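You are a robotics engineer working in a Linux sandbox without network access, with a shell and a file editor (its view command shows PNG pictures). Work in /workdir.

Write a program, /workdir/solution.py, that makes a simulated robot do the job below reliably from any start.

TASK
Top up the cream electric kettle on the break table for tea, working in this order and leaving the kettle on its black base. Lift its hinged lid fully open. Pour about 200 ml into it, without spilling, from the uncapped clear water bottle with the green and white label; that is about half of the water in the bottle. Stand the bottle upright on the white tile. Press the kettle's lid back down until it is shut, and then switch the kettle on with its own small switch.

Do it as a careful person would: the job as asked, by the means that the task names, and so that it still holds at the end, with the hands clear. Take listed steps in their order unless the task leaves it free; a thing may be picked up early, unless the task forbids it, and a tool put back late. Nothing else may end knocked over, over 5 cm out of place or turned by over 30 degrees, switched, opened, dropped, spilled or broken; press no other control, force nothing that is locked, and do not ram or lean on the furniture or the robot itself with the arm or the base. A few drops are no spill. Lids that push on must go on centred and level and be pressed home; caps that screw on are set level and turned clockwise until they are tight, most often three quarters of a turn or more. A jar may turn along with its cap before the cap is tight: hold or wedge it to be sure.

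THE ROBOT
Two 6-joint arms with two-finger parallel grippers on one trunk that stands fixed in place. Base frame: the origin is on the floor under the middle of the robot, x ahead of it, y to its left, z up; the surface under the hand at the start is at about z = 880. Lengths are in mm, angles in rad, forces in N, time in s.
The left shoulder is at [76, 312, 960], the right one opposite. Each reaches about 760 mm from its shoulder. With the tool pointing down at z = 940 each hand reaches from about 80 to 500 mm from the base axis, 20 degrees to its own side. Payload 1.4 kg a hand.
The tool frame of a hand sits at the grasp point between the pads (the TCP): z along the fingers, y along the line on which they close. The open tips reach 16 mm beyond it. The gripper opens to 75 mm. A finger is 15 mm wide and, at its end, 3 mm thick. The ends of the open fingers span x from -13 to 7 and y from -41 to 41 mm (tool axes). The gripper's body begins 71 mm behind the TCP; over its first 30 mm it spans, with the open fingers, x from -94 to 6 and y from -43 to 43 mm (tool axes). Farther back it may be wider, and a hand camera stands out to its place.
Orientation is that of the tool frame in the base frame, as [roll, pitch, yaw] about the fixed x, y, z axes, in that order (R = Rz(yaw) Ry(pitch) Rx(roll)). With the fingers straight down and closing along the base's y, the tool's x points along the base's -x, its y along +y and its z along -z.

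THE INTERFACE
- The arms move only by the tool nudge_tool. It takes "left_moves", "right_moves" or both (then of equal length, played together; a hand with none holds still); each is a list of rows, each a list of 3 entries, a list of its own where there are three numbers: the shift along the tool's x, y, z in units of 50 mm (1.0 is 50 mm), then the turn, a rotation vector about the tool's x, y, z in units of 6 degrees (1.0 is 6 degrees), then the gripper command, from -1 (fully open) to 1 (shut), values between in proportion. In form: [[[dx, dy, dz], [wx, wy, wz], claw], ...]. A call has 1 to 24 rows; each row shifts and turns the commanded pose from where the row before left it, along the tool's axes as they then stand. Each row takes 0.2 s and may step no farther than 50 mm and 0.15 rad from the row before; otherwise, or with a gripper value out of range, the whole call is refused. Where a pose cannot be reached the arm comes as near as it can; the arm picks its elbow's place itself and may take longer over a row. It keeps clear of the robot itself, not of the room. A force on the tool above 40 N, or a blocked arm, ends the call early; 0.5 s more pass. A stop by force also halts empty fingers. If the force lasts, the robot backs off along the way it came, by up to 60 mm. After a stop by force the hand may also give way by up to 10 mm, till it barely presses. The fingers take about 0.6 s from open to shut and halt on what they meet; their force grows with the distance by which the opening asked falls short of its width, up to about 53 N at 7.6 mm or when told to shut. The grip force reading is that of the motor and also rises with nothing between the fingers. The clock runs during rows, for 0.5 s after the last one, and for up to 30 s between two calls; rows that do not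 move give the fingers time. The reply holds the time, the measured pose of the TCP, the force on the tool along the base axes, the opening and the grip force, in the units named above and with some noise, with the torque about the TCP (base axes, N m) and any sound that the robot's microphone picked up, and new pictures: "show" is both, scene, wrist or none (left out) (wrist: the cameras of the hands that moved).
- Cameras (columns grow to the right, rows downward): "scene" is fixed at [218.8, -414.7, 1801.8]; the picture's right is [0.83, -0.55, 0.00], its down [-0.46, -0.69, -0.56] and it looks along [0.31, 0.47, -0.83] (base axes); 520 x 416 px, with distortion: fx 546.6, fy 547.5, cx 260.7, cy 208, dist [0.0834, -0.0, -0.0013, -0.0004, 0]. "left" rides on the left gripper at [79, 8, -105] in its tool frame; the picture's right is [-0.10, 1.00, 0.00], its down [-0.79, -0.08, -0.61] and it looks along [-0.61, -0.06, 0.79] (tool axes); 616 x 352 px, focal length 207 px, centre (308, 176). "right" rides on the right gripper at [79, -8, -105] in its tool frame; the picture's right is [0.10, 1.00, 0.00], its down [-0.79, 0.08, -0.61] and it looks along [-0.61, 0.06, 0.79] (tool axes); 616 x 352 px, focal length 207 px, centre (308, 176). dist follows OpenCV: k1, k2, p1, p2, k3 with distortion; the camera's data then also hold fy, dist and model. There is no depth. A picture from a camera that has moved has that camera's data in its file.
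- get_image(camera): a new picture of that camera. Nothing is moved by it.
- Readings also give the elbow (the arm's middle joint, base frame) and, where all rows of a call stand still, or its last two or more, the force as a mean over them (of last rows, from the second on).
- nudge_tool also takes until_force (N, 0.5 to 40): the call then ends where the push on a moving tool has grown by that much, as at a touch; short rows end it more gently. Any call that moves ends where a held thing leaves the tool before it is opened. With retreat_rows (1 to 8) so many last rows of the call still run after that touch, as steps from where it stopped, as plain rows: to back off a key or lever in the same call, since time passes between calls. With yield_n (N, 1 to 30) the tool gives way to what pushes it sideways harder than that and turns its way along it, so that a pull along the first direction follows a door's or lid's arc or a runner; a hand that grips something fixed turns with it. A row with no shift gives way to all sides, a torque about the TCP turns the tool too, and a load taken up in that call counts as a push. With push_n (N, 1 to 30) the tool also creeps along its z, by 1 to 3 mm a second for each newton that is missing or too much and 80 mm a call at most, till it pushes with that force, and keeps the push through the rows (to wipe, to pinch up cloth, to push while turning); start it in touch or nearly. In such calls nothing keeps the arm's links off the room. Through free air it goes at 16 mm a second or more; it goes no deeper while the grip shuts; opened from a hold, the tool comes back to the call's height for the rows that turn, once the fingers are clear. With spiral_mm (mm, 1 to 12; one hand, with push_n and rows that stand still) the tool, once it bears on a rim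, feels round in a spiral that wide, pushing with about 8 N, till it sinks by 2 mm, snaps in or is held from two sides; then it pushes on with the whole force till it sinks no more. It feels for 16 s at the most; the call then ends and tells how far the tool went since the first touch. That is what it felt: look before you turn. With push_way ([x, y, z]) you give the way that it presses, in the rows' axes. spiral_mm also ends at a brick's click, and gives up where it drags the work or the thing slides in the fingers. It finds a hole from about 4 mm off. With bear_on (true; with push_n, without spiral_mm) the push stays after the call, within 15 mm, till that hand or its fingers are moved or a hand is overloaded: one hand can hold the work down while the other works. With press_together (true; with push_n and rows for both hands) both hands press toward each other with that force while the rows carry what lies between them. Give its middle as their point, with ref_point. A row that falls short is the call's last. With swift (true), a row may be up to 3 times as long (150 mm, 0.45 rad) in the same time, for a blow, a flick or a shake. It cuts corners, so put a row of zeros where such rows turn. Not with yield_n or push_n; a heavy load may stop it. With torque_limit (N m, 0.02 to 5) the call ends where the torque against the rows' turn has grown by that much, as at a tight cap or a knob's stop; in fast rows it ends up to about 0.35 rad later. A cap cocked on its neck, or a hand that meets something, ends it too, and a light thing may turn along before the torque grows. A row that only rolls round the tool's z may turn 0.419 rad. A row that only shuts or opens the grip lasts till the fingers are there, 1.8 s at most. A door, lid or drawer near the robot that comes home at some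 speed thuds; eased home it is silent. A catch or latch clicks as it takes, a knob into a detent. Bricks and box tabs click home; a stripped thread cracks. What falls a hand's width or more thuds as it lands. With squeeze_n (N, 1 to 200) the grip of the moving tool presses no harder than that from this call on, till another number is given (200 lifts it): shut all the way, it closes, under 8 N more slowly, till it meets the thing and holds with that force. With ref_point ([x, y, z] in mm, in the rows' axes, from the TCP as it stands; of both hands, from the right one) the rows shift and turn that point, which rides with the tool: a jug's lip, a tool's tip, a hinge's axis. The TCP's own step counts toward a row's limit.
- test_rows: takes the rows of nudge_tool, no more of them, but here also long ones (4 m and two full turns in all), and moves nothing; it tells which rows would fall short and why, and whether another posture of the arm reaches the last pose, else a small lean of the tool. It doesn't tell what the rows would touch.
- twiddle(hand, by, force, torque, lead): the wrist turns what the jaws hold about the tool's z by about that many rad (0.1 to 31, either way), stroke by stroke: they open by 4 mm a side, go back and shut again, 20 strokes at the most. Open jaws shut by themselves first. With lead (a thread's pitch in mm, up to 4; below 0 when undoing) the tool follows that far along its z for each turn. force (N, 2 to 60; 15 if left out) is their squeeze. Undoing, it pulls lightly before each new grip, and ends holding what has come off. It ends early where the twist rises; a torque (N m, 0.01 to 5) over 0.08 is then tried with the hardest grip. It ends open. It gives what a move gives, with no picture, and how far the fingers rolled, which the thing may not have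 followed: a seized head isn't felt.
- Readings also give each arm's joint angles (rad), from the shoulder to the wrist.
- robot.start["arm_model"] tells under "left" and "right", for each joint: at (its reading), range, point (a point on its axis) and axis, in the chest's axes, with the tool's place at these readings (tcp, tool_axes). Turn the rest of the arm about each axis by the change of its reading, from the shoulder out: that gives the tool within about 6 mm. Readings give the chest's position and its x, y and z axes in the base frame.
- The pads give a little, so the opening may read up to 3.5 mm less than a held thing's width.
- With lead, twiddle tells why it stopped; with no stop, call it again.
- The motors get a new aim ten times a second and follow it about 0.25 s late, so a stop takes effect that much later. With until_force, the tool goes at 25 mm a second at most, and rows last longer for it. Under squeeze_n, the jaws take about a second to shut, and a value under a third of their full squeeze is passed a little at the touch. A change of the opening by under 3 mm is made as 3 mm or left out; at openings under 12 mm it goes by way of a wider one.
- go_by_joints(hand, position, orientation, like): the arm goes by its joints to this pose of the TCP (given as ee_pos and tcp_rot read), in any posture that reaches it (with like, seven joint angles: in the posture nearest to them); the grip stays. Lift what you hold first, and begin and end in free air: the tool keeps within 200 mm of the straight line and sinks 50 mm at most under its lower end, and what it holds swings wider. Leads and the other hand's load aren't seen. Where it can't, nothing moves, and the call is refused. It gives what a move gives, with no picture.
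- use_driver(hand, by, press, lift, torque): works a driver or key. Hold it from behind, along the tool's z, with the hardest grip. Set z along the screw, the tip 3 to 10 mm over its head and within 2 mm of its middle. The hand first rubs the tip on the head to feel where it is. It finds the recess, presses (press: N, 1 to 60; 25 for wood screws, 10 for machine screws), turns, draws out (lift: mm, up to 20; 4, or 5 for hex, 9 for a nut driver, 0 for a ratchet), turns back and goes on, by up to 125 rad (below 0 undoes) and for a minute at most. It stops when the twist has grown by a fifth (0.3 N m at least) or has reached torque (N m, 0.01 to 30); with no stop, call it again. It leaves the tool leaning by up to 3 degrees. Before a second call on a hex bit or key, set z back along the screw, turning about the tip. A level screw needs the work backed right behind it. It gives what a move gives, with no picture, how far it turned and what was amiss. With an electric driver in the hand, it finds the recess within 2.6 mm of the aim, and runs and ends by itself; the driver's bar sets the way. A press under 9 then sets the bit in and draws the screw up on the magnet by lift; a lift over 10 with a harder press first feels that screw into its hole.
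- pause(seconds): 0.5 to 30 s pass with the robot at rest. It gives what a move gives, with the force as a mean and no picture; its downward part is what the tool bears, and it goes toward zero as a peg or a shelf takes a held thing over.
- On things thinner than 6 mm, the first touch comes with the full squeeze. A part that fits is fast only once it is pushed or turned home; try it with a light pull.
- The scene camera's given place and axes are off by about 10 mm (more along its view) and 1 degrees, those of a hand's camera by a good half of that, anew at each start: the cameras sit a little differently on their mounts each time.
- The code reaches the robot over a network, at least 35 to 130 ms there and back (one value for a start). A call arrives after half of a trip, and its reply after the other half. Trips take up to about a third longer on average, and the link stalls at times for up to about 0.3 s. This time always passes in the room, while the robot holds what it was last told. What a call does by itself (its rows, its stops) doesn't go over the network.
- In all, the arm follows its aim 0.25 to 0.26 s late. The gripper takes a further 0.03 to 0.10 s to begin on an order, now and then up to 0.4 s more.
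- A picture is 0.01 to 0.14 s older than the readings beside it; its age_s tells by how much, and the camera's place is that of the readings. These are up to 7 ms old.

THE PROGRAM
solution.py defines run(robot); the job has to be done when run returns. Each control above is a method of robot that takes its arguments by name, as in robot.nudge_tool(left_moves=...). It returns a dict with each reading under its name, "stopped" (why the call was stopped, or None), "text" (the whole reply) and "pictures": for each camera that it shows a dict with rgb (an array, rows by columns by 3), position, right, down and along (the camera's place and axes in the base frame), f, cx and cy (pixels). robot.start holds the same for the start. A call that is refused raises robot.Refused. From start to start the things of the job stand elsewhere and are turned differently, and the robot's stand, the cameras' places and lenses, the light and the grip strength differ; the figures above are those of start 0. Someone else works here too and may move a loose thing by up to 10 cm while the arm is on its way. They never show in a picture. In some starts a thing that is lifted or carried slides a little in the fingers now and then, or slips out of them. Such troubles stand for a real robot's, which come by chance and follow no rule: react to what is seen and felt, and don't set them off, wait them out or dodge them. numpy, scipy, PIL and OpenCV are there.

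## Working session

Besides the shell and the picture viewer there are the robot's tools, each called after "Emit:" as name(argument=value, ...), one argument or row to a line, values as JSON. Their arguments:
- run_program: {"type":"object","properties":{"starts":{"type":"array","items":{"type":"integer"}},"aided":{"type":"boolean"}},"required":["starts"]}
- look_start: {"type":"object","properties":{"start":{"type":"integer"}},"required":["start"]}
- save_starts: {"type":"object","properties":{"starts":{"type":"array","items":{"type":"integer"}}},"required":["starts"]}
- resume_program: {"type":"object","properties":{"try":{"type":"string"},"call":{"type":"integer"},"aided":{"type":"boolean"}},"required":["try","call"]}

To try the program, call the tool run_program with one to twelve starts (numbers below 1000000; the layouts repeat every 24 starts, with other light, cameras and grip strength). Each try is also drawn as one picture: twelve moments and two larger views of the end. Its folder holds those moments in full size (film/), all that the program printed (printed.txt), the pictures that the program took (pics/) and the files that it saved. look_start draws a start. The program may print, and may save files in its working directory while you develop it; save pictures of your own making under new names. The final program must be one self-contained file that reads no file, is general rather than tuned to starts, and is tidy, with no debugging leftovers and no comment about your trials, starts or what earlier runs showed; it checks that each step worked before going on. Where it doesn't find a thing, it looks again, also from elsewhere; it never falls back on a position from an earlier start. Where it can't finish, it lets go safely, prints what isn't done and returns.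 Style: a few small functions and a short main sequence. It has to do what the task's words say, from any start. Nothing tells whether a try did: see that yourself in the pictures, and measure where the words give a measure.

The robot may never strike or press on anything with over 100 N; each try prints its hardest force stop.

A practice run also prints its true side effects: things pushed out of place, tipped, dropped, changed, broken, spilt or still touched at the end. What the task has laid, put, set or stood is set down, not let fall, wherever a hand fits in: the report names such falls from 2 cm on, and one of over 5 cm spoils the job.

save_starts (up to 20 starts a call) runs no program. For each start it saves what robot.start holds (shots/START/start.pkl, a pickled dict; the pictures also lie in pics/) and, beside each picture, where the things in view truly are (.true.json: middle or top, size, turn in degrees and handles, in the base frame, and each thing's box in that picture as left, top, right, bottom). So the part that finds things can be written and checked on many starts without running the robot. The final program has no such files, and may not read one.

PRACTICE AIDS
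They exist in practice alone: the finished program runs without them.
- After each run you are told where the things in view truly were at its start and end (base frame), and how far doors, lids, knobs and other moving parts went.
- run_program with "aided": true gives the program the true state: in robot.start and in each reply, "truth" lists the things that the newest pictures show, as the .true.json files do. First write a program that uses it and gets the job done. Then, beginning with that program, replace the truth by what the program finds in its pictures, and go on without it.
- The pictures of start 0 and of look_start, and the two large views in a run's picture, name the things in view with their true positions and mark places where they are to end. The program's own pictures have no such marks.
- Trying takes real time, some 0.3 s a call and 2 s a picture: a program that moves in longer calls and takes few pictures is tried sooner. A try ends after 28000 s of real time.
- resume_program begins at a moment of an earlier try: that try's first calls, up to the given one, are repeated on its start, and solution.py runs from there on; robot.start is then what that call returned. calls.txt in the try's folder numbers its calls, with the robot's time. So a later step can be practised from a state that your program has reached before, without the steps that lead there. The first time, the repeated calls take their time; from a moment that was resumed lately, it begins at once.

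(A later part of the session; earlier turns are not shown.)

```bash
s=s.replace("from itertools import product\n","from collections import namedtuple\nfrom copy import copy\nfrom itertools import product\n").replace("TABLE = 880.0\n",'SIDES = ("left", "right")\nTABLE = 880.0\n')
s=s.replace("        self.points, self.axes = points + chest","        self.easy = self.limits + [0.06, -0.06]\n        self.easy[2, 0] = 0.45\n        self.points, self.axes = points + chest").replace("*self.limits.T)","*self.easy.T)")
s=s.replace('def solve(self, goal, seed=(0, 0.5, 1.3, 0, 1.57, 0)):\n        """The posture for a tool pose, and by how many mm it misses."""','def solve(self, goal, seed=(0, 0.5, 1.3, 0, 1.57, 0), limits=None):\n        """The posture for a tool pose, short of the joints\' ends and of full stretch, and by how many mm it misses."""\n        limits = self.easy if limits is None else limits').replace("*self.easy.T)","*limits.T)")
open('src/a_geom.py','w').write(s)
EOF
rm src/c_see.py
cat > src/c_arm.py <<'EOF'


# ---------------------------------------------------------------- driving an arm

class Arm:
    """One arm. Its joints are soft, so each command is offset by the give that the load will cause."""
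    STIFFNESS = np.array([80, 80, 80, 10, 10, 10]) * 1000.0

    def __init__(self, robot, side):
        self.robot, self.side = robot, side
        self.chain = Chain(robot.start["arm_model"][side], robot.start["chest position"])
        self.heard, self.errors, self.trim = "", np.zeros(6), np.zeros(6)
        self.read(robot.start)
        self.command, self.goal, self.grip = self.reading, self.reading, -1.0
        self.weight, self.centre, self.push = 0, np.zeros(3), 0
        camera = np.eye(4)
        camera[:3] = np.transpose([robot.start["pictures"][side][key] for key in ("right", "down", "along", "position")])
        seat = inv(self.chain.tool(self.reading)) @ camera
        self.seat = pose(seat[:3, 3], turn_of(seat))

    def read(self, reply):
        """The tool's pose is read more steadily than the joints are, so the posture is taken from it."""
        tool = pose(reply[self.side + "_ee_pos"], Rotation.from_euler("xyz", reply[self.side + "_tcp_rot"]).as_rotvec())
        joints = np.array(reply[self.side + "_joint angles"])[Chain.JOINTS]
        self.reading = self.chain.solve(tool, joints, joints[:, None] + [-0.05, 0.05])[0]
        self.opening = reply[self.side + "_opening"]
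        self.heard += " ".join(line for line in reply["text"].splitlines() if line.startswith("heard"))

    @property
    def posture(self):
        return self.reading + self.errors

    @property
    def tool(self):
        return self.chain.tool(self.posture)

    def levers(self, q, spot):
        """The torque at each joint that holds up one newton at a spot in the tool's frame."""
        tool, points, axes = self.chain.forward(q)
        return np.cross(axes, place(tool, [spot]) - points)[..., 2]

    def commands(self, q):
        torque = self.weight * self.levers(q, self.centre) - self.push * self.levers(q, np.zeros(3))
        return np.clip(q - self.errors + self.trim + torque / self.STIFFNESS, *(self.chain.limits + [0.01, -0.01]).T)

    def play(self, commands, still=2, **options):
        tools = self.chain.tool(np.vstack([self.command, commands]))
        rows = [[(move[:3, 3] / 50).tolist(), (turn_of(move) / (6 * DEG)).tolist(), self.grip]
                for move in inv(tools[:-1]) @ tools[1:]] + [[[0, 0, 0], [0, 0, 0], self.grip]] * still
        reply = self.robot.nudge_tool(**{self.side + "_moves": rows}, **options)
        self.read(reply)
        self.command = commands[-1]
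        if reply["stopped"] or "out of reach" in reply["text"]:
            self.trim, self.push, self.goal = np.zeros(6), 0, self.posture
            self.command = self.commands(self.goal)
            raise Trouble(f"the {self.side} arm stopped early: {reply['stopped'] or 'out of reach'}")

    def drive(self, postures, speed):
        """Go through the postures, at up to speed mm a row, starting and stopping gently."""
        self.goal = postures[-1]
        commands = np.vstack([self.command, self.commands(postures)])
        tools = self.chain.tool(commands)
        moves = inv(tools[:-1]) @ tools[1:]
        run = np.r_[0, np.cumsum(np.maximum(norm(moves[:, :3, 3], axis=1), 300 * norm(turn_of(moves), axis=1)) + 1e-6)]
        calls = int(run[-1] / speed / 14) + 1
        ease = np.linspace(0, 1, int(1.5 * run[-1] / speed / calls) + 2)[1:]
        for call in range(calls):
            marks = (call + ease ** 2 * (3 - 2 * ease)) * run[-1] / calls
            self.play(np.transpose([np.interp(marks, run, joint) for joint in commands.T]))

    def follow(self, poses, speed=12):
        """Take the tool through poses that lie close together."""
        postures, misses = self.chain.solve(np.reshape(poses, (-1, 4, 4)), self.posture)
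        if misses.max() > 6:
            raise Trouble(f"the {self.side} arm cannot reach far enough")
        self.drive(postures, speed)

    def slide(self, goal, speed=12):
        """Take the tool along a straight line."""
        start = self.chain.tool(self.goal)
        steps = np.linspace(0, 1, 6)[1:, None]
        self.follow(pose(start[:3, 3] + steps * (goal - start)[:3, 3], steps * turn_of(goal @ inv(start)))
                    @ pose(turn=turn_of(start)), speed)

    def settle(self, within=1.5):
        """Make up for the joints' friction till the tool is where it was sent."""
        for _ in range(4):
            if norm((self.tool - self.chain.tool(self.goal))[:3, 3]) < within:
                break
            self.trim = (self.trim + 0.7 * (self.goal - self.posture)).clip(-0.05, 0.05)
            self.drive(self.goal[None], 10)

    def set_grip(self, opening, squeeze=200):
        self.grip = 1 - opening / 37.5
        self.play(self.command[None], still=6, squeeze_n=squeeze)

    def weigh(self, repeats=4):
        """The load in grams, from the wrist's give. Easing in from both sides cancels the joint's friction."""
        rest, gives = self.command, []
        for way in (1, -1) * repeats:
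            self.play(rest + np.outer([0.6, 1, 0.75, 0.5, 0.25, 0], [0, 0, 0, way * 2.5 * DEG, 0, 0]), still=3)
            gives.append((rest - self.reading)[3])
        return np.mean(gives) * self.STIFFNESS[3] / self.levers(self.posture, self.centre)[3] / 9.81e-3

    def balls(self, q, opening):
        """Centres and radii of balls that enclose the arm and its hand."""
        tool, points, _ = self.chain.forward(q)
        links = [points[..., i, :] * (1 - t) + points[..., i + 1, :] * t for i in (1, 2) for t in np.arange(1, 6) / 5]
        half = opening / 2
        hand = np.array([(x, side * y, z, r) for side in (-1, 1) for x, y, z, r in (
            (-3, half + 2, 7, 9), (-10, half + 4, -12, 16), (-20, half + 9, -38, 24), (-16, half + 8, -65, 25),
            (-48, half + 8, -65, 25), (-72, 20, -88, 28), (-20, 20, -90, 28))]
            + [(-44, 0, -130, 40), (30, 0, -125, 20), (79, self.seat[1, 3], -110, 24)])
        centres = np.concatenate([np.stack(links, -2), points[..., 4:, :], place(tool, hand[:, :3])], -2)
        return centres, np.r_[[42] * 12, hand[:, 3]]
EOF
cat > src/e_plan.py <<'EOF'


# ---------------------------------------------------------------- keeping clear

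# Upright rounded boxes: middle x and y, half length and half width, radius, top above the table.
ROOM = [(100, 0, 500, 900, 0, TILE_TOP),  # table; the room is measured from the kettle's base
        (350, 0, 200, 900, 0, 900),  # wall and sockets
        (-200, -470, 207, 256, 0, 275), (-420, -600, 30, 110, 0, 275),  # microwave and its handle
        (-100, 252, 0, 0, 46, 113), (-280, 332, 0, 0, 60, 82), (-280, 472, 0, 0, 60, 82), (72, 552, 55, 130, 0, 190)]
UNSEEN_ROOM = [(800, 0, 500, 900, 0, 270)]
TRUNK = [(0, 0, 60, 170, 30, 60)]
KETTLE = [(0, 0, 0, 0, 90, 30), (0, 0, 0, 0, 79, 90), (0, 0, 0, 0, 73, 150), (0, 2, 0, 0, 66, 211),
          (0, -95, 0, 32, 12, 205)]
LID = {0: [(0, 0, 0, 0, 58, 222), (0, 13, 0, 0, 12, 241)], LID_OPEN: [(0, -60, 48, 8, 12, 337)]}
BOTTLE = [(0, 0, 0, 0, 33, 145), (0, 0, 0, 0, 25, 175), (0, 0, 0, 0, 16, BOTTLE_TOP)]
BOTTLE_BALLS = np.array([(0, 0, 34, 38), (0, 0, 80, 34), (0, 0, 125, 34), (0, 0, 165, 24), (0, 0, 200, 18)])


def gaps(centres, radii, frame, boxes):
    """The least distance from the balls to each of the boxes."""
    boxes, centres = np.array(boxes, float), place(inv(frame), centres)[..., None, :]
    outside = abs(centres[..., :2] - boxes[:, :2]) - boxes[:, 2:4]
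    aside = norm(np.maximum(outside, 0), axis=-1) + np.minimum(outside.max(-1), 0) - boxes[:, 4]
    above = centres[..., 2] - boxes[:, 5]
    distance = np.hypot(np.maximum(aside, 0), np.maximum(above, 0)) + np.minimum(np.maximum(aside, above), 0)
    return (distance - radii[:, None]).min(-2)


class Cell(Scene):
    """The scene, with moves that keep clear of what is in it."""

    def __init__(self, robot):
        super().__init__(robot)
        self.random = np.random.default_rng(0)

    def clearance(self, arm, q, opening, hold=None, touch=""):
        """For each posture, the gap to each obstacle but the one to be touched. Hold: a bottle's pose in the hand."""
        centres, radii = arm.balls(q, opening)
        if hold is not None:
            centres = np.concatenate([centres, place(arm.chain.tool(q) @ hold, BOTTLE_BALLS[:, :3])], -2)
            radii = np.r_[radii, BOTTLE_BALLS[:, 3]]
        obstacles = [(pose(TABLE * Z), UNSEEN_ROOM)]
        if "kettle" in self.known:
            obstacles = [(pose(self.belief["room"][:3]), ROOM), (self.frame("kettle"), KETTLE + LID[self.lid] * (touch != "lid"))]
        if "bottle" in self.known and "bottle" not in self.carried and touch != "bottle":
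            obstacles.append((self.frame("bottle"), BOTTLE))
        other = self.arms[SIDES[arm.side == "left"]]
        others, other_radii = other.balls(other.posture, other.opening)
        apart = norm(centres[..., None, :] - others[3::2], axis=-1) - radii[:, None] - other_radii[3::2] - 20
        return np.concatenate([gaps(centres, radii, *obstacle) for obstacle in obstacles]
                              + [gaps(centres[..., 10:, :], radii[10:], pose(TABLE * Z), TRUNK), apart.min((-1, -2))[..., None]], -1)

    def hold(self, arm):
        """The bottle's pose in the arm's tool frame, if it holds it."""
        if self.carried.get("bottle", ("",))[0] == arm.side:
            return inv(arm.tool) @ self.frame("bottle")

    def rate(self, arm, poses, opening, **how):
        """A cost for each of several runs of tool poses: infinite if out of reach or in something's way."""
        q, misses = arm.chain.solve(poses)
        room = self.clearance(arm, q, opening, **how).min(1)
        strain = 30 * (q[..., 4] - np.pi / 2) ** 2 + 300 * np.maximum(0.9 - q[..., 2], 0) + 20 * misses
        cost = (np.maximum(40 - room, 0) ** 2).sum(1) / 4 + strain.max(1)
        return np.where((room.min(1) > 0) & (misses.max(1) < 3), cost, np.inf)

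    def route(self, arm, goal):
        """A smooth path of postures to the goal that stays clear of things and keeps a held bottle upright."""
        start, hold, t = arm.posture, self.hold(arm), np.linspace(0, 1, 20)[:, None]
        ends = self.clearance(arm, np.array([start, goal]), arm.opening, hold).min(0)
        bends, spread = np.zeros((1, 2, 6)), 0.5
        for _ in range(12):
            paths = start + (goal - start) * t + 3 * t * (1 - t) * ((1 - t) * bends[:, :1] + t * bends[:, 1:])
            paths[:, 1:] = paths[:, 1:].clip(*arm.chain.easy.T)
            room = self.clearance(arm, paths, arm.opening, hold)
            cost = (np.maximum(45 - room, 0) ** 2 + 30 * np.maximum(np.minimum(ends, 20) - room, 0) ** 2).sum((1, 2))
            tilt = 0 if hold is None else np.arccos((arm.chain.tool(paths) @ hold)[..., 2, 2].clip(-1, 1)).max(1) / DEG
            order = np.argsort(cost + 100 * np.maximum(tilt - 20, 0) ** 2 + 1000 * (bends ** 2).sum((1, 2)))
            if len(bends) == 1 and (room >= np.minimum(ends, 40) - 1).all() and np.all(tilt < 20):
                break
            spread = spread if len(bends) == 1 else 0.5 * spread + 0.5 * bends[order[:8]].std(0)
            bends = np.vstack([bends[order[:3]], bends[order[:8]].mean(0) + spread * self.random.normal(size=(60, 2, 6))])
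        if (room[order[0]] < np.minimum(ends, 10) - 4).any():
            raise Trouble(f"no clear way for the {arm.side} arm")
        return paths[order[0]]

    def travel(self, arm, goal):
        arm.trim = np.zeros(6)
        arm.drive(self.route(arm, arm.chain.solve(goal)[0])[1:], 22 if arm.weight else 35)
EOF
cat > src/f_task.py <<'EOF'


# ---------------------------------------------------------------- looking round

# Tool poses above everything on the table: x, distance from the middle, z, pitch, roll.
REST = (270, 170, 1185, 49, 0)
LOOKOUTS = [(280, 170, 1190, 38, 0), (380, 190, 1205, 35, 25), (320, 150, 1200, 44, -30), REST,
            (260, 110, 1180, 45, 20), (400, 260, 1200, 38, 0), (250, 240, 1180, 50, -15), REST]


def look_from(cell, arm, lookout=REST):
    x, y, z, pitch, roll = lookout
    side = 1 if arm.side == "left" else -1
    towards = cell.belief["room"][:2] - [100, 0] if "kettle" in cell.known else (650, -50)
    yaw = np.arctan2(towards[1] - side * y, towards[0] - x) / DEG
    cell.travel(arm, aim((x, side * y, z), yaw, pitch, side * roll))


def raise_arms(cell):
    """Draw each hand up and back in its own upright plane, which is free."""
    for arm in cell.arms.values():
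        arm.drive(np.linspace(arm.posture, [arm.posture[0], -0.25, 1.2, 1.45, np.pi / 2, 0], 10), 35)


def survey(cell, names, least=1):
    """Look from at least so many places, and from more till all the named things are seen."""
    missing = list(names)
    for count, lookout in enumerate(LOOKOUTS, 1):
        for arm in cell.arms.values():
            look_from(cell, arm, lookout)
        cell.photograph()
        cell.calibrate_cameras()
        for name in names:
            if name == "kettle" or count >= least and "kettle" in cell.known:
                if cell.find(name) and name in missing:
                    missing.remove(name)
        if count >= least and not missing:
            break
    for arm in cell.arms.values():
        look_from(cell, arm)
    if missing:
        raise Trouble("cannot see the " + " or the ".join(missing))


def approach(cell, name, runs, rate, sides=SIDES, watch=False):
    """Bring the best suited hand to the first pose of the best run, given in the thing's frame, and look again.

    Starts anew where the thing has been moved meanwhile. Gives the arm and the run.
    """
    for _ in range(4):
        frame = cell.frame(name)
        costs = np.array([rate(cell.arms[side], frame @ runs) for side in sides])
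        if np.isinf(costs.min()):
            raise Trouble(f"no free way to the {name}")
        side, best = np.unravel_index(costs.argmin(), costs.shape)
        arm = cell.arms[sides[side]]
        cell.travel(arm, frame @ runs[best, 0])
        cell.photograph(SIDES if watch else [arm.side])
        if name != "kettle":
            cell.confirm("kettle")
        seen = cell.find(name)
        if seen and norm((cell.frame(name) - frame)[:3, 3]) < 30:
            return arm, runs[best]
        look_from(cell, arm)
        if not seen:
            survey(cell, ["kettle", name][name == "kettle":])
    raise Trouble(f"the {name} is not where it was seen")


# ---------------------------------------------------------------- the lid

def lid_turn(angles):
    return swing(HINGE, np.multiply.outer(angles, DEG * X))


def swing_lid(cell, end):
    """Take the lid by its knob, turn it about its hinge to the end angle, let go and draw back."""
    start, away = cell.lid, pose((-28, 0, -70))
    grips = np.array([aim(KNOB, yaw, pitch) @ pose(-short * Z)
                      for yaw, pitch, short in product(range(-30, 55, 5), (-7, -2, 3, 8), (0, 8))])
    arc = lid_turn(np.linspace(start, end, 4)) @ grips[:, None]
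    runs = np.concatenate([arc[:, :1] @ away, arc, arc[:, -1:] @ away], 1)
    shallow = 10 * norm(grips[:, :3, 3] - KNOB, axis=1)
    arm, run = approach(cell, "kettle", runs, lambda arm, poses: cell.rate(arm, poses, 44, touch="lid") + shallow)
    kettle, grip = cell.frame("kettle"), lid_turn(-start) @ run[1]
    arm.set_grip(44)
    arm.slide(kettle @ run[1] @ pose((-6, 0, -22)))
    arm.settle()
    arm.slide(kettle @ run[1])
    arm.settle()
    arm.heard = ""
    try:
        arm.set_grip(0, squeeze=10)
        if arm.opening < 6:
            raise Trouble("the fingers missed the knob")
        arm.follow(kettle @ lid_turn(np.linspace(start, end + 5 if end else -2, 12)) @ grip, 14)
        if end == 0:
            arm.push = 3
            arm.drive(arm.goal[None], 4)
            arm.push = 0
            arm.follow(kettle @ grip, 6)
        cell.expect_lid(end)
    finally:
        arm.set_grip(40)
        arm.slide(arm.tool @ away)
    return arm


def set_lid(cell, angle):
    arm = swing_lid(cell, angle)
    look_from(cell, arm)
    cell.photograph()
    cell.confirm("kettle")
    if cell.lid_angle() != angle:
        raise Trouble("the lid is not seen " + ("open" if angle else "shut"))


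# ---------------------------------------------------------------- the bottle

GRIP_HEIGHT, GRIP_PITCH, GRIP_BACK = 105, 15, np.array([-90, 0, 20])
GRIP = aim(GRIP_HEIGHT * Z, 0, GRIP_PITCH)
HEADINGS = pose(turn=np.outer(np.arange(-100, 101, 6) * DEG, Z))
POUR_ML = 200
# The most water (ml) that the bottle keeps at each tilt (degrees).
TILTS, KEPT = [50, 65, 71, 75, 79, 82, 85, 89, 95, 105], [470, 420, 391, 374, 330, 292, 249, 178, 85, 0]


def side_runs(base):
    """For each heading, the hand's poses at a bottle that stands at the base: behind it, at it, and lifted."""
    return base @ HEADINGS[:, None] @ pose([GRIP_BACK, GRIP_BACK / 2, (0, 0, 0), 45 * Z]) @ GRIP


def pour_runs(tilts):
    """For each heading, the bottle's poses beside the kettle as it tips to the right, its mouth over the opening."""
    return HEADINGS[:, None] @ pose((0, 122, 288), np.multiply.outer(tilts, DEG * X)) @ pose(-GRIP_HEIGHT * Z)


def pour_costs(cell, arm, hold):
    poses = cell.frame("kettle") @ pour_runs([0, 45, 70, 95]) @ inv(hold)
    return cell.rate(arm, poses, 58, hold=hold, touch="bottle")


def take_bottle(cell, pouring):
    """Grip the bottle from the side, with a hand that can also do the rest, and lift it."""
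    def rate(arm, poses):
        later = cell.rate(arm, side_runs(pose(cell.belief["tile"][:3] + TILE_TOP * Z)), 75, touch="bottle").min()
        return cell.rate(arm, poses, 75, touch="bottle") + later + (pour_costs(cell, arm, inv(GRIP)).min() if pouring else 0)

    for arm in cell.arms.values():
        if arm.opening < 70:
            arm.set_grip(75)
    arm, run = approach(cell, "bottle", side_runs(np.eye(4)), rate, watch=True)
    arm.slide(cell.frame("bottle") @ run[2] @ inv(GRIP) @ pose(GRIP_BACK * [0.6, 0, 0]) @ GRIP)
    arm.settle()
    cell.photograph([arm.side])
    if not cell.confirm("bottle"):
        arm.slide(cell.frame("bottle") @ run[0])
        raise Trouble("the bottle is no longer before the hand")
    arm.slide(cell.frame("bottle") @ run[2])
    arm.settle(3)
    arm.set_grip(0)
    if not 45 < arm.opening < 68:
        arm.set_grip(75)
        arm.slide(cell.frame("bottle") @ run[0])
        raise Trouble("the fingers missed the bottle")
    lifted, hold = cell.frame("bottle") @ run[3], inv(GRIP)
    cell.carried["bottle"] = arm.side, hold
    cell.belief = cell.belief.reset("bottle", 0, [3, 0.3, 2, 0.3 * DEG, DEG, 0.3 * DEG])
    arm.weight, arm.centre = 4.2 - cell.poured * 9.81e-3, place(hold, [70 * Z])[0]
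    arm.slide(lifted, 8)
    return arm


def check_hold(cell, arm, sides):
    """See how the bottle sits in the fingers now; it may have slid."""
    if arm.opening < 20:
        raise Trouble("the bottle has slipped out")
    cell.belief = cell.belief.loosened("bottle", [4, 0, 1.5, 0, 2 * DEG, 0])
    cell.photograph(sides)
    cell.confirm("kettle")
    cell.confirm("bottle")


def tip_bottle(cell, arm, heading, tilt):
    """Tip the bottle slowly to the tilt, let it run out, and right it again. Gives the tilt that was reached."""
    def move(start, end, speed):
        arm.follow(cell.frame("kettle") @ pour_runs(np.linspace(start, end, 6))[heading] @ inv(cell.hold(arm)), speed)

    move(0, 45, 30)
    arm.settle(4)
    move(45, max(tilt - 12, 50), 14)
    for stage in (tilt - 6, tilt):
        arm.weight = min(arm.weight, (np.interp(stage, TILTS, KEPT) + 15) * 9.81e-3)
        move(stage - 6, stage, 4)
    arm.read(cell.robot.pause(seconds=6))
    reached = np.arccos(cell.frame("bottle")[2, 2]) / DEG
    move(tilt, tilt - 20, 20)
    move(tilt - 20, 0, 30)
    return reached


def pour(cell, arm):
    """Pour in a few goes, weighing the bottle in between, till the amount is in the kettle."""
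    check_hold(cell, arm, [arm.side])
    costs = pour_costs(cell, arm, cell.hold(arm))
    if np.isinf(costs.min()):
        raise Trouble("no free place to pour from")
    heading = costs.argmin()
    ready = pour_runs([0])[heading, 0]
    cell.travel(arm, cell.frame("kettle") @ ready @ inv(cell.hold(arm)))
    check_hold(cell, arm, SIDES)
    if cell.lid_angle() != LID_OPEN:
        raise Trouble("the lid is not open")
    full, tilt = arm.weigh() + cell.poured, 80
    for _ in range(5):
        tip_bottle(cell, arm, heading, tilt)
        left = arm.weigh()
        cell.poured = full - left
        if cell.poured > POUR_ML - 15:
            return
        check_hold(cell, arm, [arm.side])
        wanted = POUR_ML - cell.poured if cell.poured > 20 else 100
        tilt = np.interp(np.interp(tilt, TILTS, KEPT) - wanted, KEPT[::-1], TILTS[::-1])
    raise Trouble("too little water comes out")


def set_down(cell, arm, base):
    """Lower the held bottle till it stands at the base pose, let go and draw back."""
    arm.slide(base @ pose(12 * Z) @ inv(cell.hold(arm)))
    arm.settle(2.5)
    arm.slide(base @ inv(cell.hold(arm)), 4)
    arm.weight, arm.push = 0, 0.5
    arm.drive(arm.goal[None], 4)
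    spot, tool = cell.frame("bottle")[:2, 3], arm.tool
    arm.push = 0
    arm.follow(tool, 6)
    arm.set_grip(75)
    del cell.carried["bottle"]
    cell.belief = cell.belief.reset("bottle", [*spot, base[2, 3], 0, 0, 0], [6, 6, 3, 0, 0, 0])
    arm.slide(pose(base[:3, :3] @ GRIP_BACK) @ tool)


def stand_on_tile(cell, arm):
    for _ in range(3):
        middle = pose(cell.belief["tile"][:3] + TILE_TOP * Z)
        costs = cell.rate(arm, side_runs(middle), 75)
        if np.isinf(costs.min()):
            raise Trouble("no free way to the tile")
        heading = HEADINGS[costs.argmin()]
        cell.travel(arm, middle @ heading @ pose(45 * Z) @ inv(cell.hold(arm)))
        check_hold(cell, arm, SIDES)
        cell.find("tile")
        if norm(cell.belief["tile"][:2] - middle[:2, 3]) < 25:
            break
    set_down(cell, arm, pose(cell.belief["tile"][:3] + TILE_TOP * Z) @ heading)
    cell.photograph()
    cell.confirm("kettle")
    cell.confirm("bottle")
    look_from(cell, arm)
    cell.photograph()
    if not all([cell.find(name) for name in ("kettle", "bottle", "tile")]):
        survey(cell, ["kettle", "bottle", "tile"])
    off = place(inv(cell.frame("tile")), [cell.belief["bottle"][:3]])[0]
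    if abs(off[0]) > 45 or abs(off[1]) > 12:
        raise Trouble("the bottle is not seen on the tile")


# ---------------------------------------------------------------- the switch

def switch_on(cell):
    """Press the switch down with the shut fingertips, more firmly each time till it clicks, and look at its lamp."""
    tips = np.array([aim(SWITCH, yaw, pitch) @ pose((-5, 0, -15))
                     for yaw, pitch in product(range(-60, 66, 6), (32, 42, 52))])
    back = np.array([pose(45 * Z - 40 * tip[:3, 2] * [1, 1, 0]) for tip in tips])
    runs = np.stack([back @ tips, pose(12 * Z) @ tips, pose(-8 * Z) @ tips], 1)
    arm, run = approach(cell, "kettle", runs, lambda arm, poses: cell.rate(arm, poses, 0))
    arm.set_grip(0, squeeze=15)
    kettle = cell.frame("kettle")
    arm.slide(kettle @ run[1])
    arm.settle()
    arm.heard = ""
    for arm.push in (0, 1, 2, 3, 4):
        arm.slide(kettle @ run[2], 4)
        if "click" in arm.heard:
            break
    arm.push = 0
    arm.slide(kettle @ run[1], 8)
    arm.slide(kettle @ run[0])
    cell.photograph([arm.side])
    lit = cell.confirm("kettle") and cell.lamp_is_lit()
    look_from(cell, arm)
    if not lit:
        raise Trouble("the switch's lamp is not lit")


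def run(robot):
    cell = Cell(robot)
    cell.poured = 0
    raise_arms(cell)
    survey(cell, ["kettle", "tile", "bottle"], 4)
    set_lid(cell, LID_OPEN)
    arm = take_bottle(cell, True)
    pour(cell, arm)
    stand_on_tile(cell, arm)
    set_lid(cell, 0)
    switch_on(cell)
EOF
cat > dev/hook.py <<'EOF'


# ======== development hooks
import pickle, time, traceback, functools
np.set_printoptions(precision=1, suppress=True, linewidth=200)
LOG = []; CELL = []; T0 = time.time()
def dbg(*a):
    print(*a, file=open('dbg.txt', 'a'))
def state():
    c = CELL[0]
    return dict(mean=c.belief.mean.copy(), cov=c.belief.cov.copy(), known=set(c.known), carried=dict(c.carried), lid=c.lid,
                arms={s: dict(reading=a.reading, opening=a.opening, goal=a.goal, command=a.command, errors=a.errors, weight=a.weight, trim=a.trim) for s, a in c.arms.items()})
class Spy:
    def __init__(s, robot):
        s.r = robot; s.start = robot.start; s.Refused = robot.Refused; s.tag = ''; s.n = 0; LOG.append(dict(robot.start, tag='start'))
    def __getattr__(s, name):
        def call(**kw):
            r = getattr(s.r, name)(**kw); s.n += 1; LOG.append(dict(r, tag=s.tag, call=name, kw=kw, state=state()))
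            if r.get('stopped'): dbg('STOPPED', r['stopped'])
            for l in r['text'].split('\n'):
                if 'heard' in l or 'short' in l: dbg('   >>', s.n, l[:200])
            return r
        return call
def wrap(owner, name, say):
    f = getattr(owner, name) if owner else globals()[name]
    @functools.wraps(f)
    def g(*a, **k):
        if not owner: dbg(f'== {name} call {len(LOG)} real {time.time()-T0:.0f}'); CELL[0].robot.tag = name
        r = f(*a, **k)
        if say: dbg(f'  {len(LOG)-1} {name}', say(r, *a, **k))
        return r
    setattr(owner, name, g) if owner else globals().__setitem__(name, g)
def err(r, a, *x, **k): return f"{a.side[0]} p {a.tool[:3,3].round()} err {(a.tool-a.chain.tool(a.goal))[:3,3]} rot {turn_of(a.tool@inv(a.chain.tool(a.goal)))/DEG}"
def where(c, n): return f"{c.belief[n][:3]} {c.belief[n][3:]/DEG}"
wrap(Scene, 'find', lambda r, c, n: f"{n} {r} {where(c,n)}")
_fit = Scene.fit
def fit(c, n, shape, covers, prior, reach=None):
    r = _fit(c, n, shape, covers, prior, reach)
    if 'fingers' not in n or r[0] < .45: dbg(f"      fit {n} {''.join(v.side[0] for v in covers)} {'' if reach is None else 'r%d'%reach} {r[0]:.2f}", *([r[1][n][:3], r[1][n][3:]/DEG] if n in prior.part else []))
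    LOG[-1].setdefault('fits', []).append((n, r[0], r[1].mean, reach))
    return r
Scene.fit = fit
wrap(Scene, 'lid_angle', lambda r, c: r); wrap(Scene, 'lamp_is_lit', lambda r, c: r)
wrap(Arm, 'follow', err); wrap(Arm, 'settle', err); wrap(Arm, 'weigh', lambda r, *a: round(r)); wrap(Arm, 'set_grip', lambda r, a, *x, **k: a.opening)
wrap(Cell, 'route', lambda r, c, a, g: f"{a.side[0]} to {a.chain.tool(g)[:3,3].round()} q {g.round(2).tolist()} clear {c.clearance(a,r,a.opening,c.hold(a)).min(1)[[0,-1]]} min {c.clearance(a,r,a.opening,c.hold(a)).min():.0f}")
for n in HOOKED: wrap(None, n, (lambda r, c, a, h, t: f"asked {t:.1f} reached {r}") if n == 'tip_bottle' else None)
_init = Cell.__init__
def init(c, robot): _init(c, robot); CELL.append(c)
Cell.__init__ = init
_run = run
def run(robot):
    try: _run(Spy(robot))
    except Exception: dbg(traceback.format_exc()); print(traceback.format_exc()[-400:])
    finally:
        dbg('end real %.0f' % (time.time() - T0), 'errors', {s: a.errors / DEG for s, a in CELL[0].arms.items()}); pickle.dump(LOG, open('log.pkl', 'wb'))
EOF
cat > build.sh <<'EOF'
cd /workdir; cat src/[a-f]_*.py > final.py
{ cat final.py; echo; echo "HOOKED=[n for n in 'survey swing_lid take_bottle pour tip_bottle stand_on_tile set_down switch_on recover'.split() if n in globals()]"; cat dev/hook.py; } > solution.py
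EOF
sh build.sh; wc -l final.py
cat > /tmp/plan.py <<'EOF'
"offline: plan every step on true layouts"
import pickle,sys,time; sys.path.insert(0,'/workdir/dev')
from tab import truth
exec(open('/workdir/final.py').read()); np.set_printoptions(precision=1,suppress=True,linewidth=200)
class Stop(Exception): pass
for n in map(int,sys.argv[1:]):
    R=type('R',(),{})(); R.start=pickle.load(open(f'/workdir/shots/{n}/start.pkl','rb')); c=Cell(R); c.poured=0; T=truth(n); k=T['kettle']['centre']; t=T['white wall tile']; out=[]; t0=time.time(); worst=[]
    def drive(a,q,sp): a.reading=a.goal=q[-1]
    Arm.drive=drive; Arm.set_grip=lambda a,o,squeeze=0: setattr(a,'opening',o if o else 57 if squeeze==0 else 20 if squeeze==10 else 0); Arm.weigh=lambda a:W.pop(0); W=[420,320,220]; Arm.read0=getattr(Arm,'read0',Arm.read); R.pause=lambda seconds:None; c.arms['left'].read=c.arms['right'].read=lambda r:0
    c.photograph=lambda *a:0; c.find=c.confirm=lambda n:1; c.lid_angle=lambda:c.lid; c.lamp_is_lit=lambda:1; c.calibrate_cameras=lambda:0
    def route(a,g):
        p=Cell.route(c,a,g); r=c.clearance(a,p,a.opening,c.hold(a)); worst.append(r[1:-1].min()); 
        if a.chain.tool(g)[2,3]<1176 or a.chain.tool(g)[0,3]>420: z=a.chain.tool(g)[:3,2]; out.append('%s y%d p%d j3 %.1f c%d/%d'%(a.side[0].upper(),np.arctan2(z[1],z[0])/DEG,-np.arcsin(z[2])/DEG,g[2],r[-1].min(),r.min()))
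        return p
    c.route=route
    try:
        raise_arms(c); [look_from(c,a,LOOKOUTS[0]) for a in c.arms.values()]
        c.belief=c.belief.reset('kettle',[k[0],k[1]+31,880,0,0,0],[0]*6).tied('room','kettle').reset('bottle',[*T['water bottle']['centre'][:2],880,0,0,0],[0]*6).reset('tile',[*t['centre'][:2],880,0,0,t['yaw']*DEG],[0]*6); c.known={'kettle','bottle','tile'}
        survey(c,['kettle'],8); set_lid(c,LID_OPEN); arm=take_bottle(c,True); pour(c,arm); stand_on_tile(c,arm); set_lid(c,0); switch_on(c)
    except Trouble as e: out.append('FAIL '+str(e))
    print(n,' | '.join(out),'worst %d'%min(worst),'%.0fs'%(time.time()-t0))
EOF
export OMP_NUM_THREADS=1 OPENBLAS_NUM_THREADS=1; (python /tmp/plan.py 0 1 2 3 4 5 6 7 8 9 10 11 > /tmp/o1 2>&1 &  python /tmp/plan.py 12 13 14 15 16 17 18 19 20 21 22 23 > /tmp/o2 2>&1; wait); cat /tmp/o1 /tmp/o2
```

```text
998 final.py
0 L y-46 p28 j3 0.5 c212/42 | R y15 p-2 j3 1.5 c14/14 | FAIL no free way to the bottle worst 16 2s
1 L y-45 p26 j3 0.5 c196/33 | R y-4 p-2 j3 1.3 c36/36 | FAIL no free way to the bottle worst 29 4s
2 L y-45 p26 j3 0.5 c195/34 | R y0 p-2 j3 1.4 c35/35 | FAIL no free way to the bottle worst 29 3s
3 L y-45 p26 j3 0.5 c195/33 | R y-4 p-2 j3 1.3 c36/36 | FAIL no free way to the bottle worst 29 3s
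4 L y-50 p29 j3 0.5 c203/22 | R y14 p2 j3 1.5 c25/25 | R y14 p14 j3 2.5 c45/44 | R y25 p14 j3 0.6 c16/16 | R y25 p14 j3 2.6 c40/16 | R y1 p10 j3 1.3 c10/10 | R y30 p41 j3 1.4 c41/41 worst 22 10s
5 L y-48 p28 j3 0.5 c206/36 | R y-9 p2 j3 1.3 c41/41 | FAIL no free way to the bottle worst 29 3s
6 L y-48 p28 j3 0.5 c206/36 | R y19 p-2 j3 1.5 c32/32 | FAIL no free way to the bottle worst 29 4s
7 R y48 p33 j3 0.8 c36/36 | FAIL no free way to the kettle worst 19 4s
8 L y-45 p26 j3 0.5 c195/33 | R y-4 p-2 j3 1.3 c36/36 | FAIL no free way to the bottle worst 29 3s
9 L y-52 p30 j3 0.5 c170/-12 | R y-14 p2 j3 1.4 c41/41 | R y92 p14 j3 1.5 c45/45 | R y19 p14 j3 0.6 c16/2 | R y20 p14 j3 2.5 c40/16 | R y0 p15 j3 1.2 c14/14 | R y30 p41 j3 1.3 c40/40 worst -2 10s
10 L y-48 p28 j3 0.5 c207/36 | R y-9 p2 j3 1.3 c41/41 | FAIL no free way to the bottle worst 29 3s
11 L y-48 p28 j3 0.5 c206/36 | R y0 p2 j3 1.4 c32/32 | FAIL no free way to the bottle worst 29 4s
12 L y-48 p28 j3 0.5 c207/36 | R y-9 p2 j3 1.3 c41/41 | FAIL no free way to the bottle worst 29 3s
13 L y-52 p30 j3 0.5 c170/-12 | R y-14 p2 j3 1.4 c41/41 | R y55 p14 j3 1.9 c45/43 | R y19 p14 j3 0.6 c16/16 | R y25 p14 j3 2.4 c40/16 | R y0 p15 j3 1.2 c14/14 | R y30 p41 j3 1.3 c41/40 worst -2 8s
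14 L y-46 p27 j3 0.5 c212/42 | R y15 p-2 j3 1.5 c31/31 | FAIL no free way to the bottle worst 29 3s
15 L y-48 p28 j3 0.5 c206/36 | R y19 p-2 j3 1.5 c32/32 | FAIL no free way to the bottle worst 29 4s
16 L y-48 p28 j3 0.5 c207/36 | R y-9 p2 j3 1.3 c41/41 | FAIL no free way to the bottle worst 29 3s
17 L y-50 p29 j3 0.5 c203/22 | R y14 p-2 j3 1.6 c34/34 | R y19 p14 j3 2.4 c45/43 | R y25 p14 j3 0.6 c16/16 | R y38 p14 j3 2.2 c40/16 | R y0 p15 j3 1.2 c14/14 | R y30 p41 j3 1.4 c41/41 worst 22 9s
18 L y-46 p27 j3 0.5 c212/42 | R y-9 p2 j3 1.1 c32/32 | FAIL no free way to the bottle worst 29 2s
19 L y-48 p28 j3 0.5 c206/36 | R y-9 p2 j3 1.2 c26/26 | FAIL no free way to the bottle worst 29 4s
20 L y-50 p29 j3 0.5 c203/22 | R y-14 p2 j3 1.3 c41/41 | R y61 p14 j3 1.7 c44/44 | R y25 p14 j3 0.6 c16/12 | R y8 p14 j3 2.5 c40/16 | R y0 p15 j3 1.2 c14/14 | R y30 p41 j3 1.4 c41/41 worst 22 10s
21 L y-48 p28 j3 0.5 c206/36 | R y10 p-2 j3 1.6 c34/34 | FAIL no free way to the bottle worst 29 4s
22 L y-50 p29 j3 0.5 c203/23 | R y-14 p2 j3 1.3 c41/41 | R y25 p14 j3 2.4 c45/42 | R y25 p14 j3 0.6 c16/16 | R y14 p14 j3 2.4 c40/16 | R y0 p15 j3 1.2 c14/14 | R y30 p41 j3 1.4 c37/37 worst 23 10s
23 L y-48 p28 j3 0.5 c206/36 | R y-9 p2 j3 1.2 c37/37 | FAIL no free way to the bottle worst 29 4s
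```

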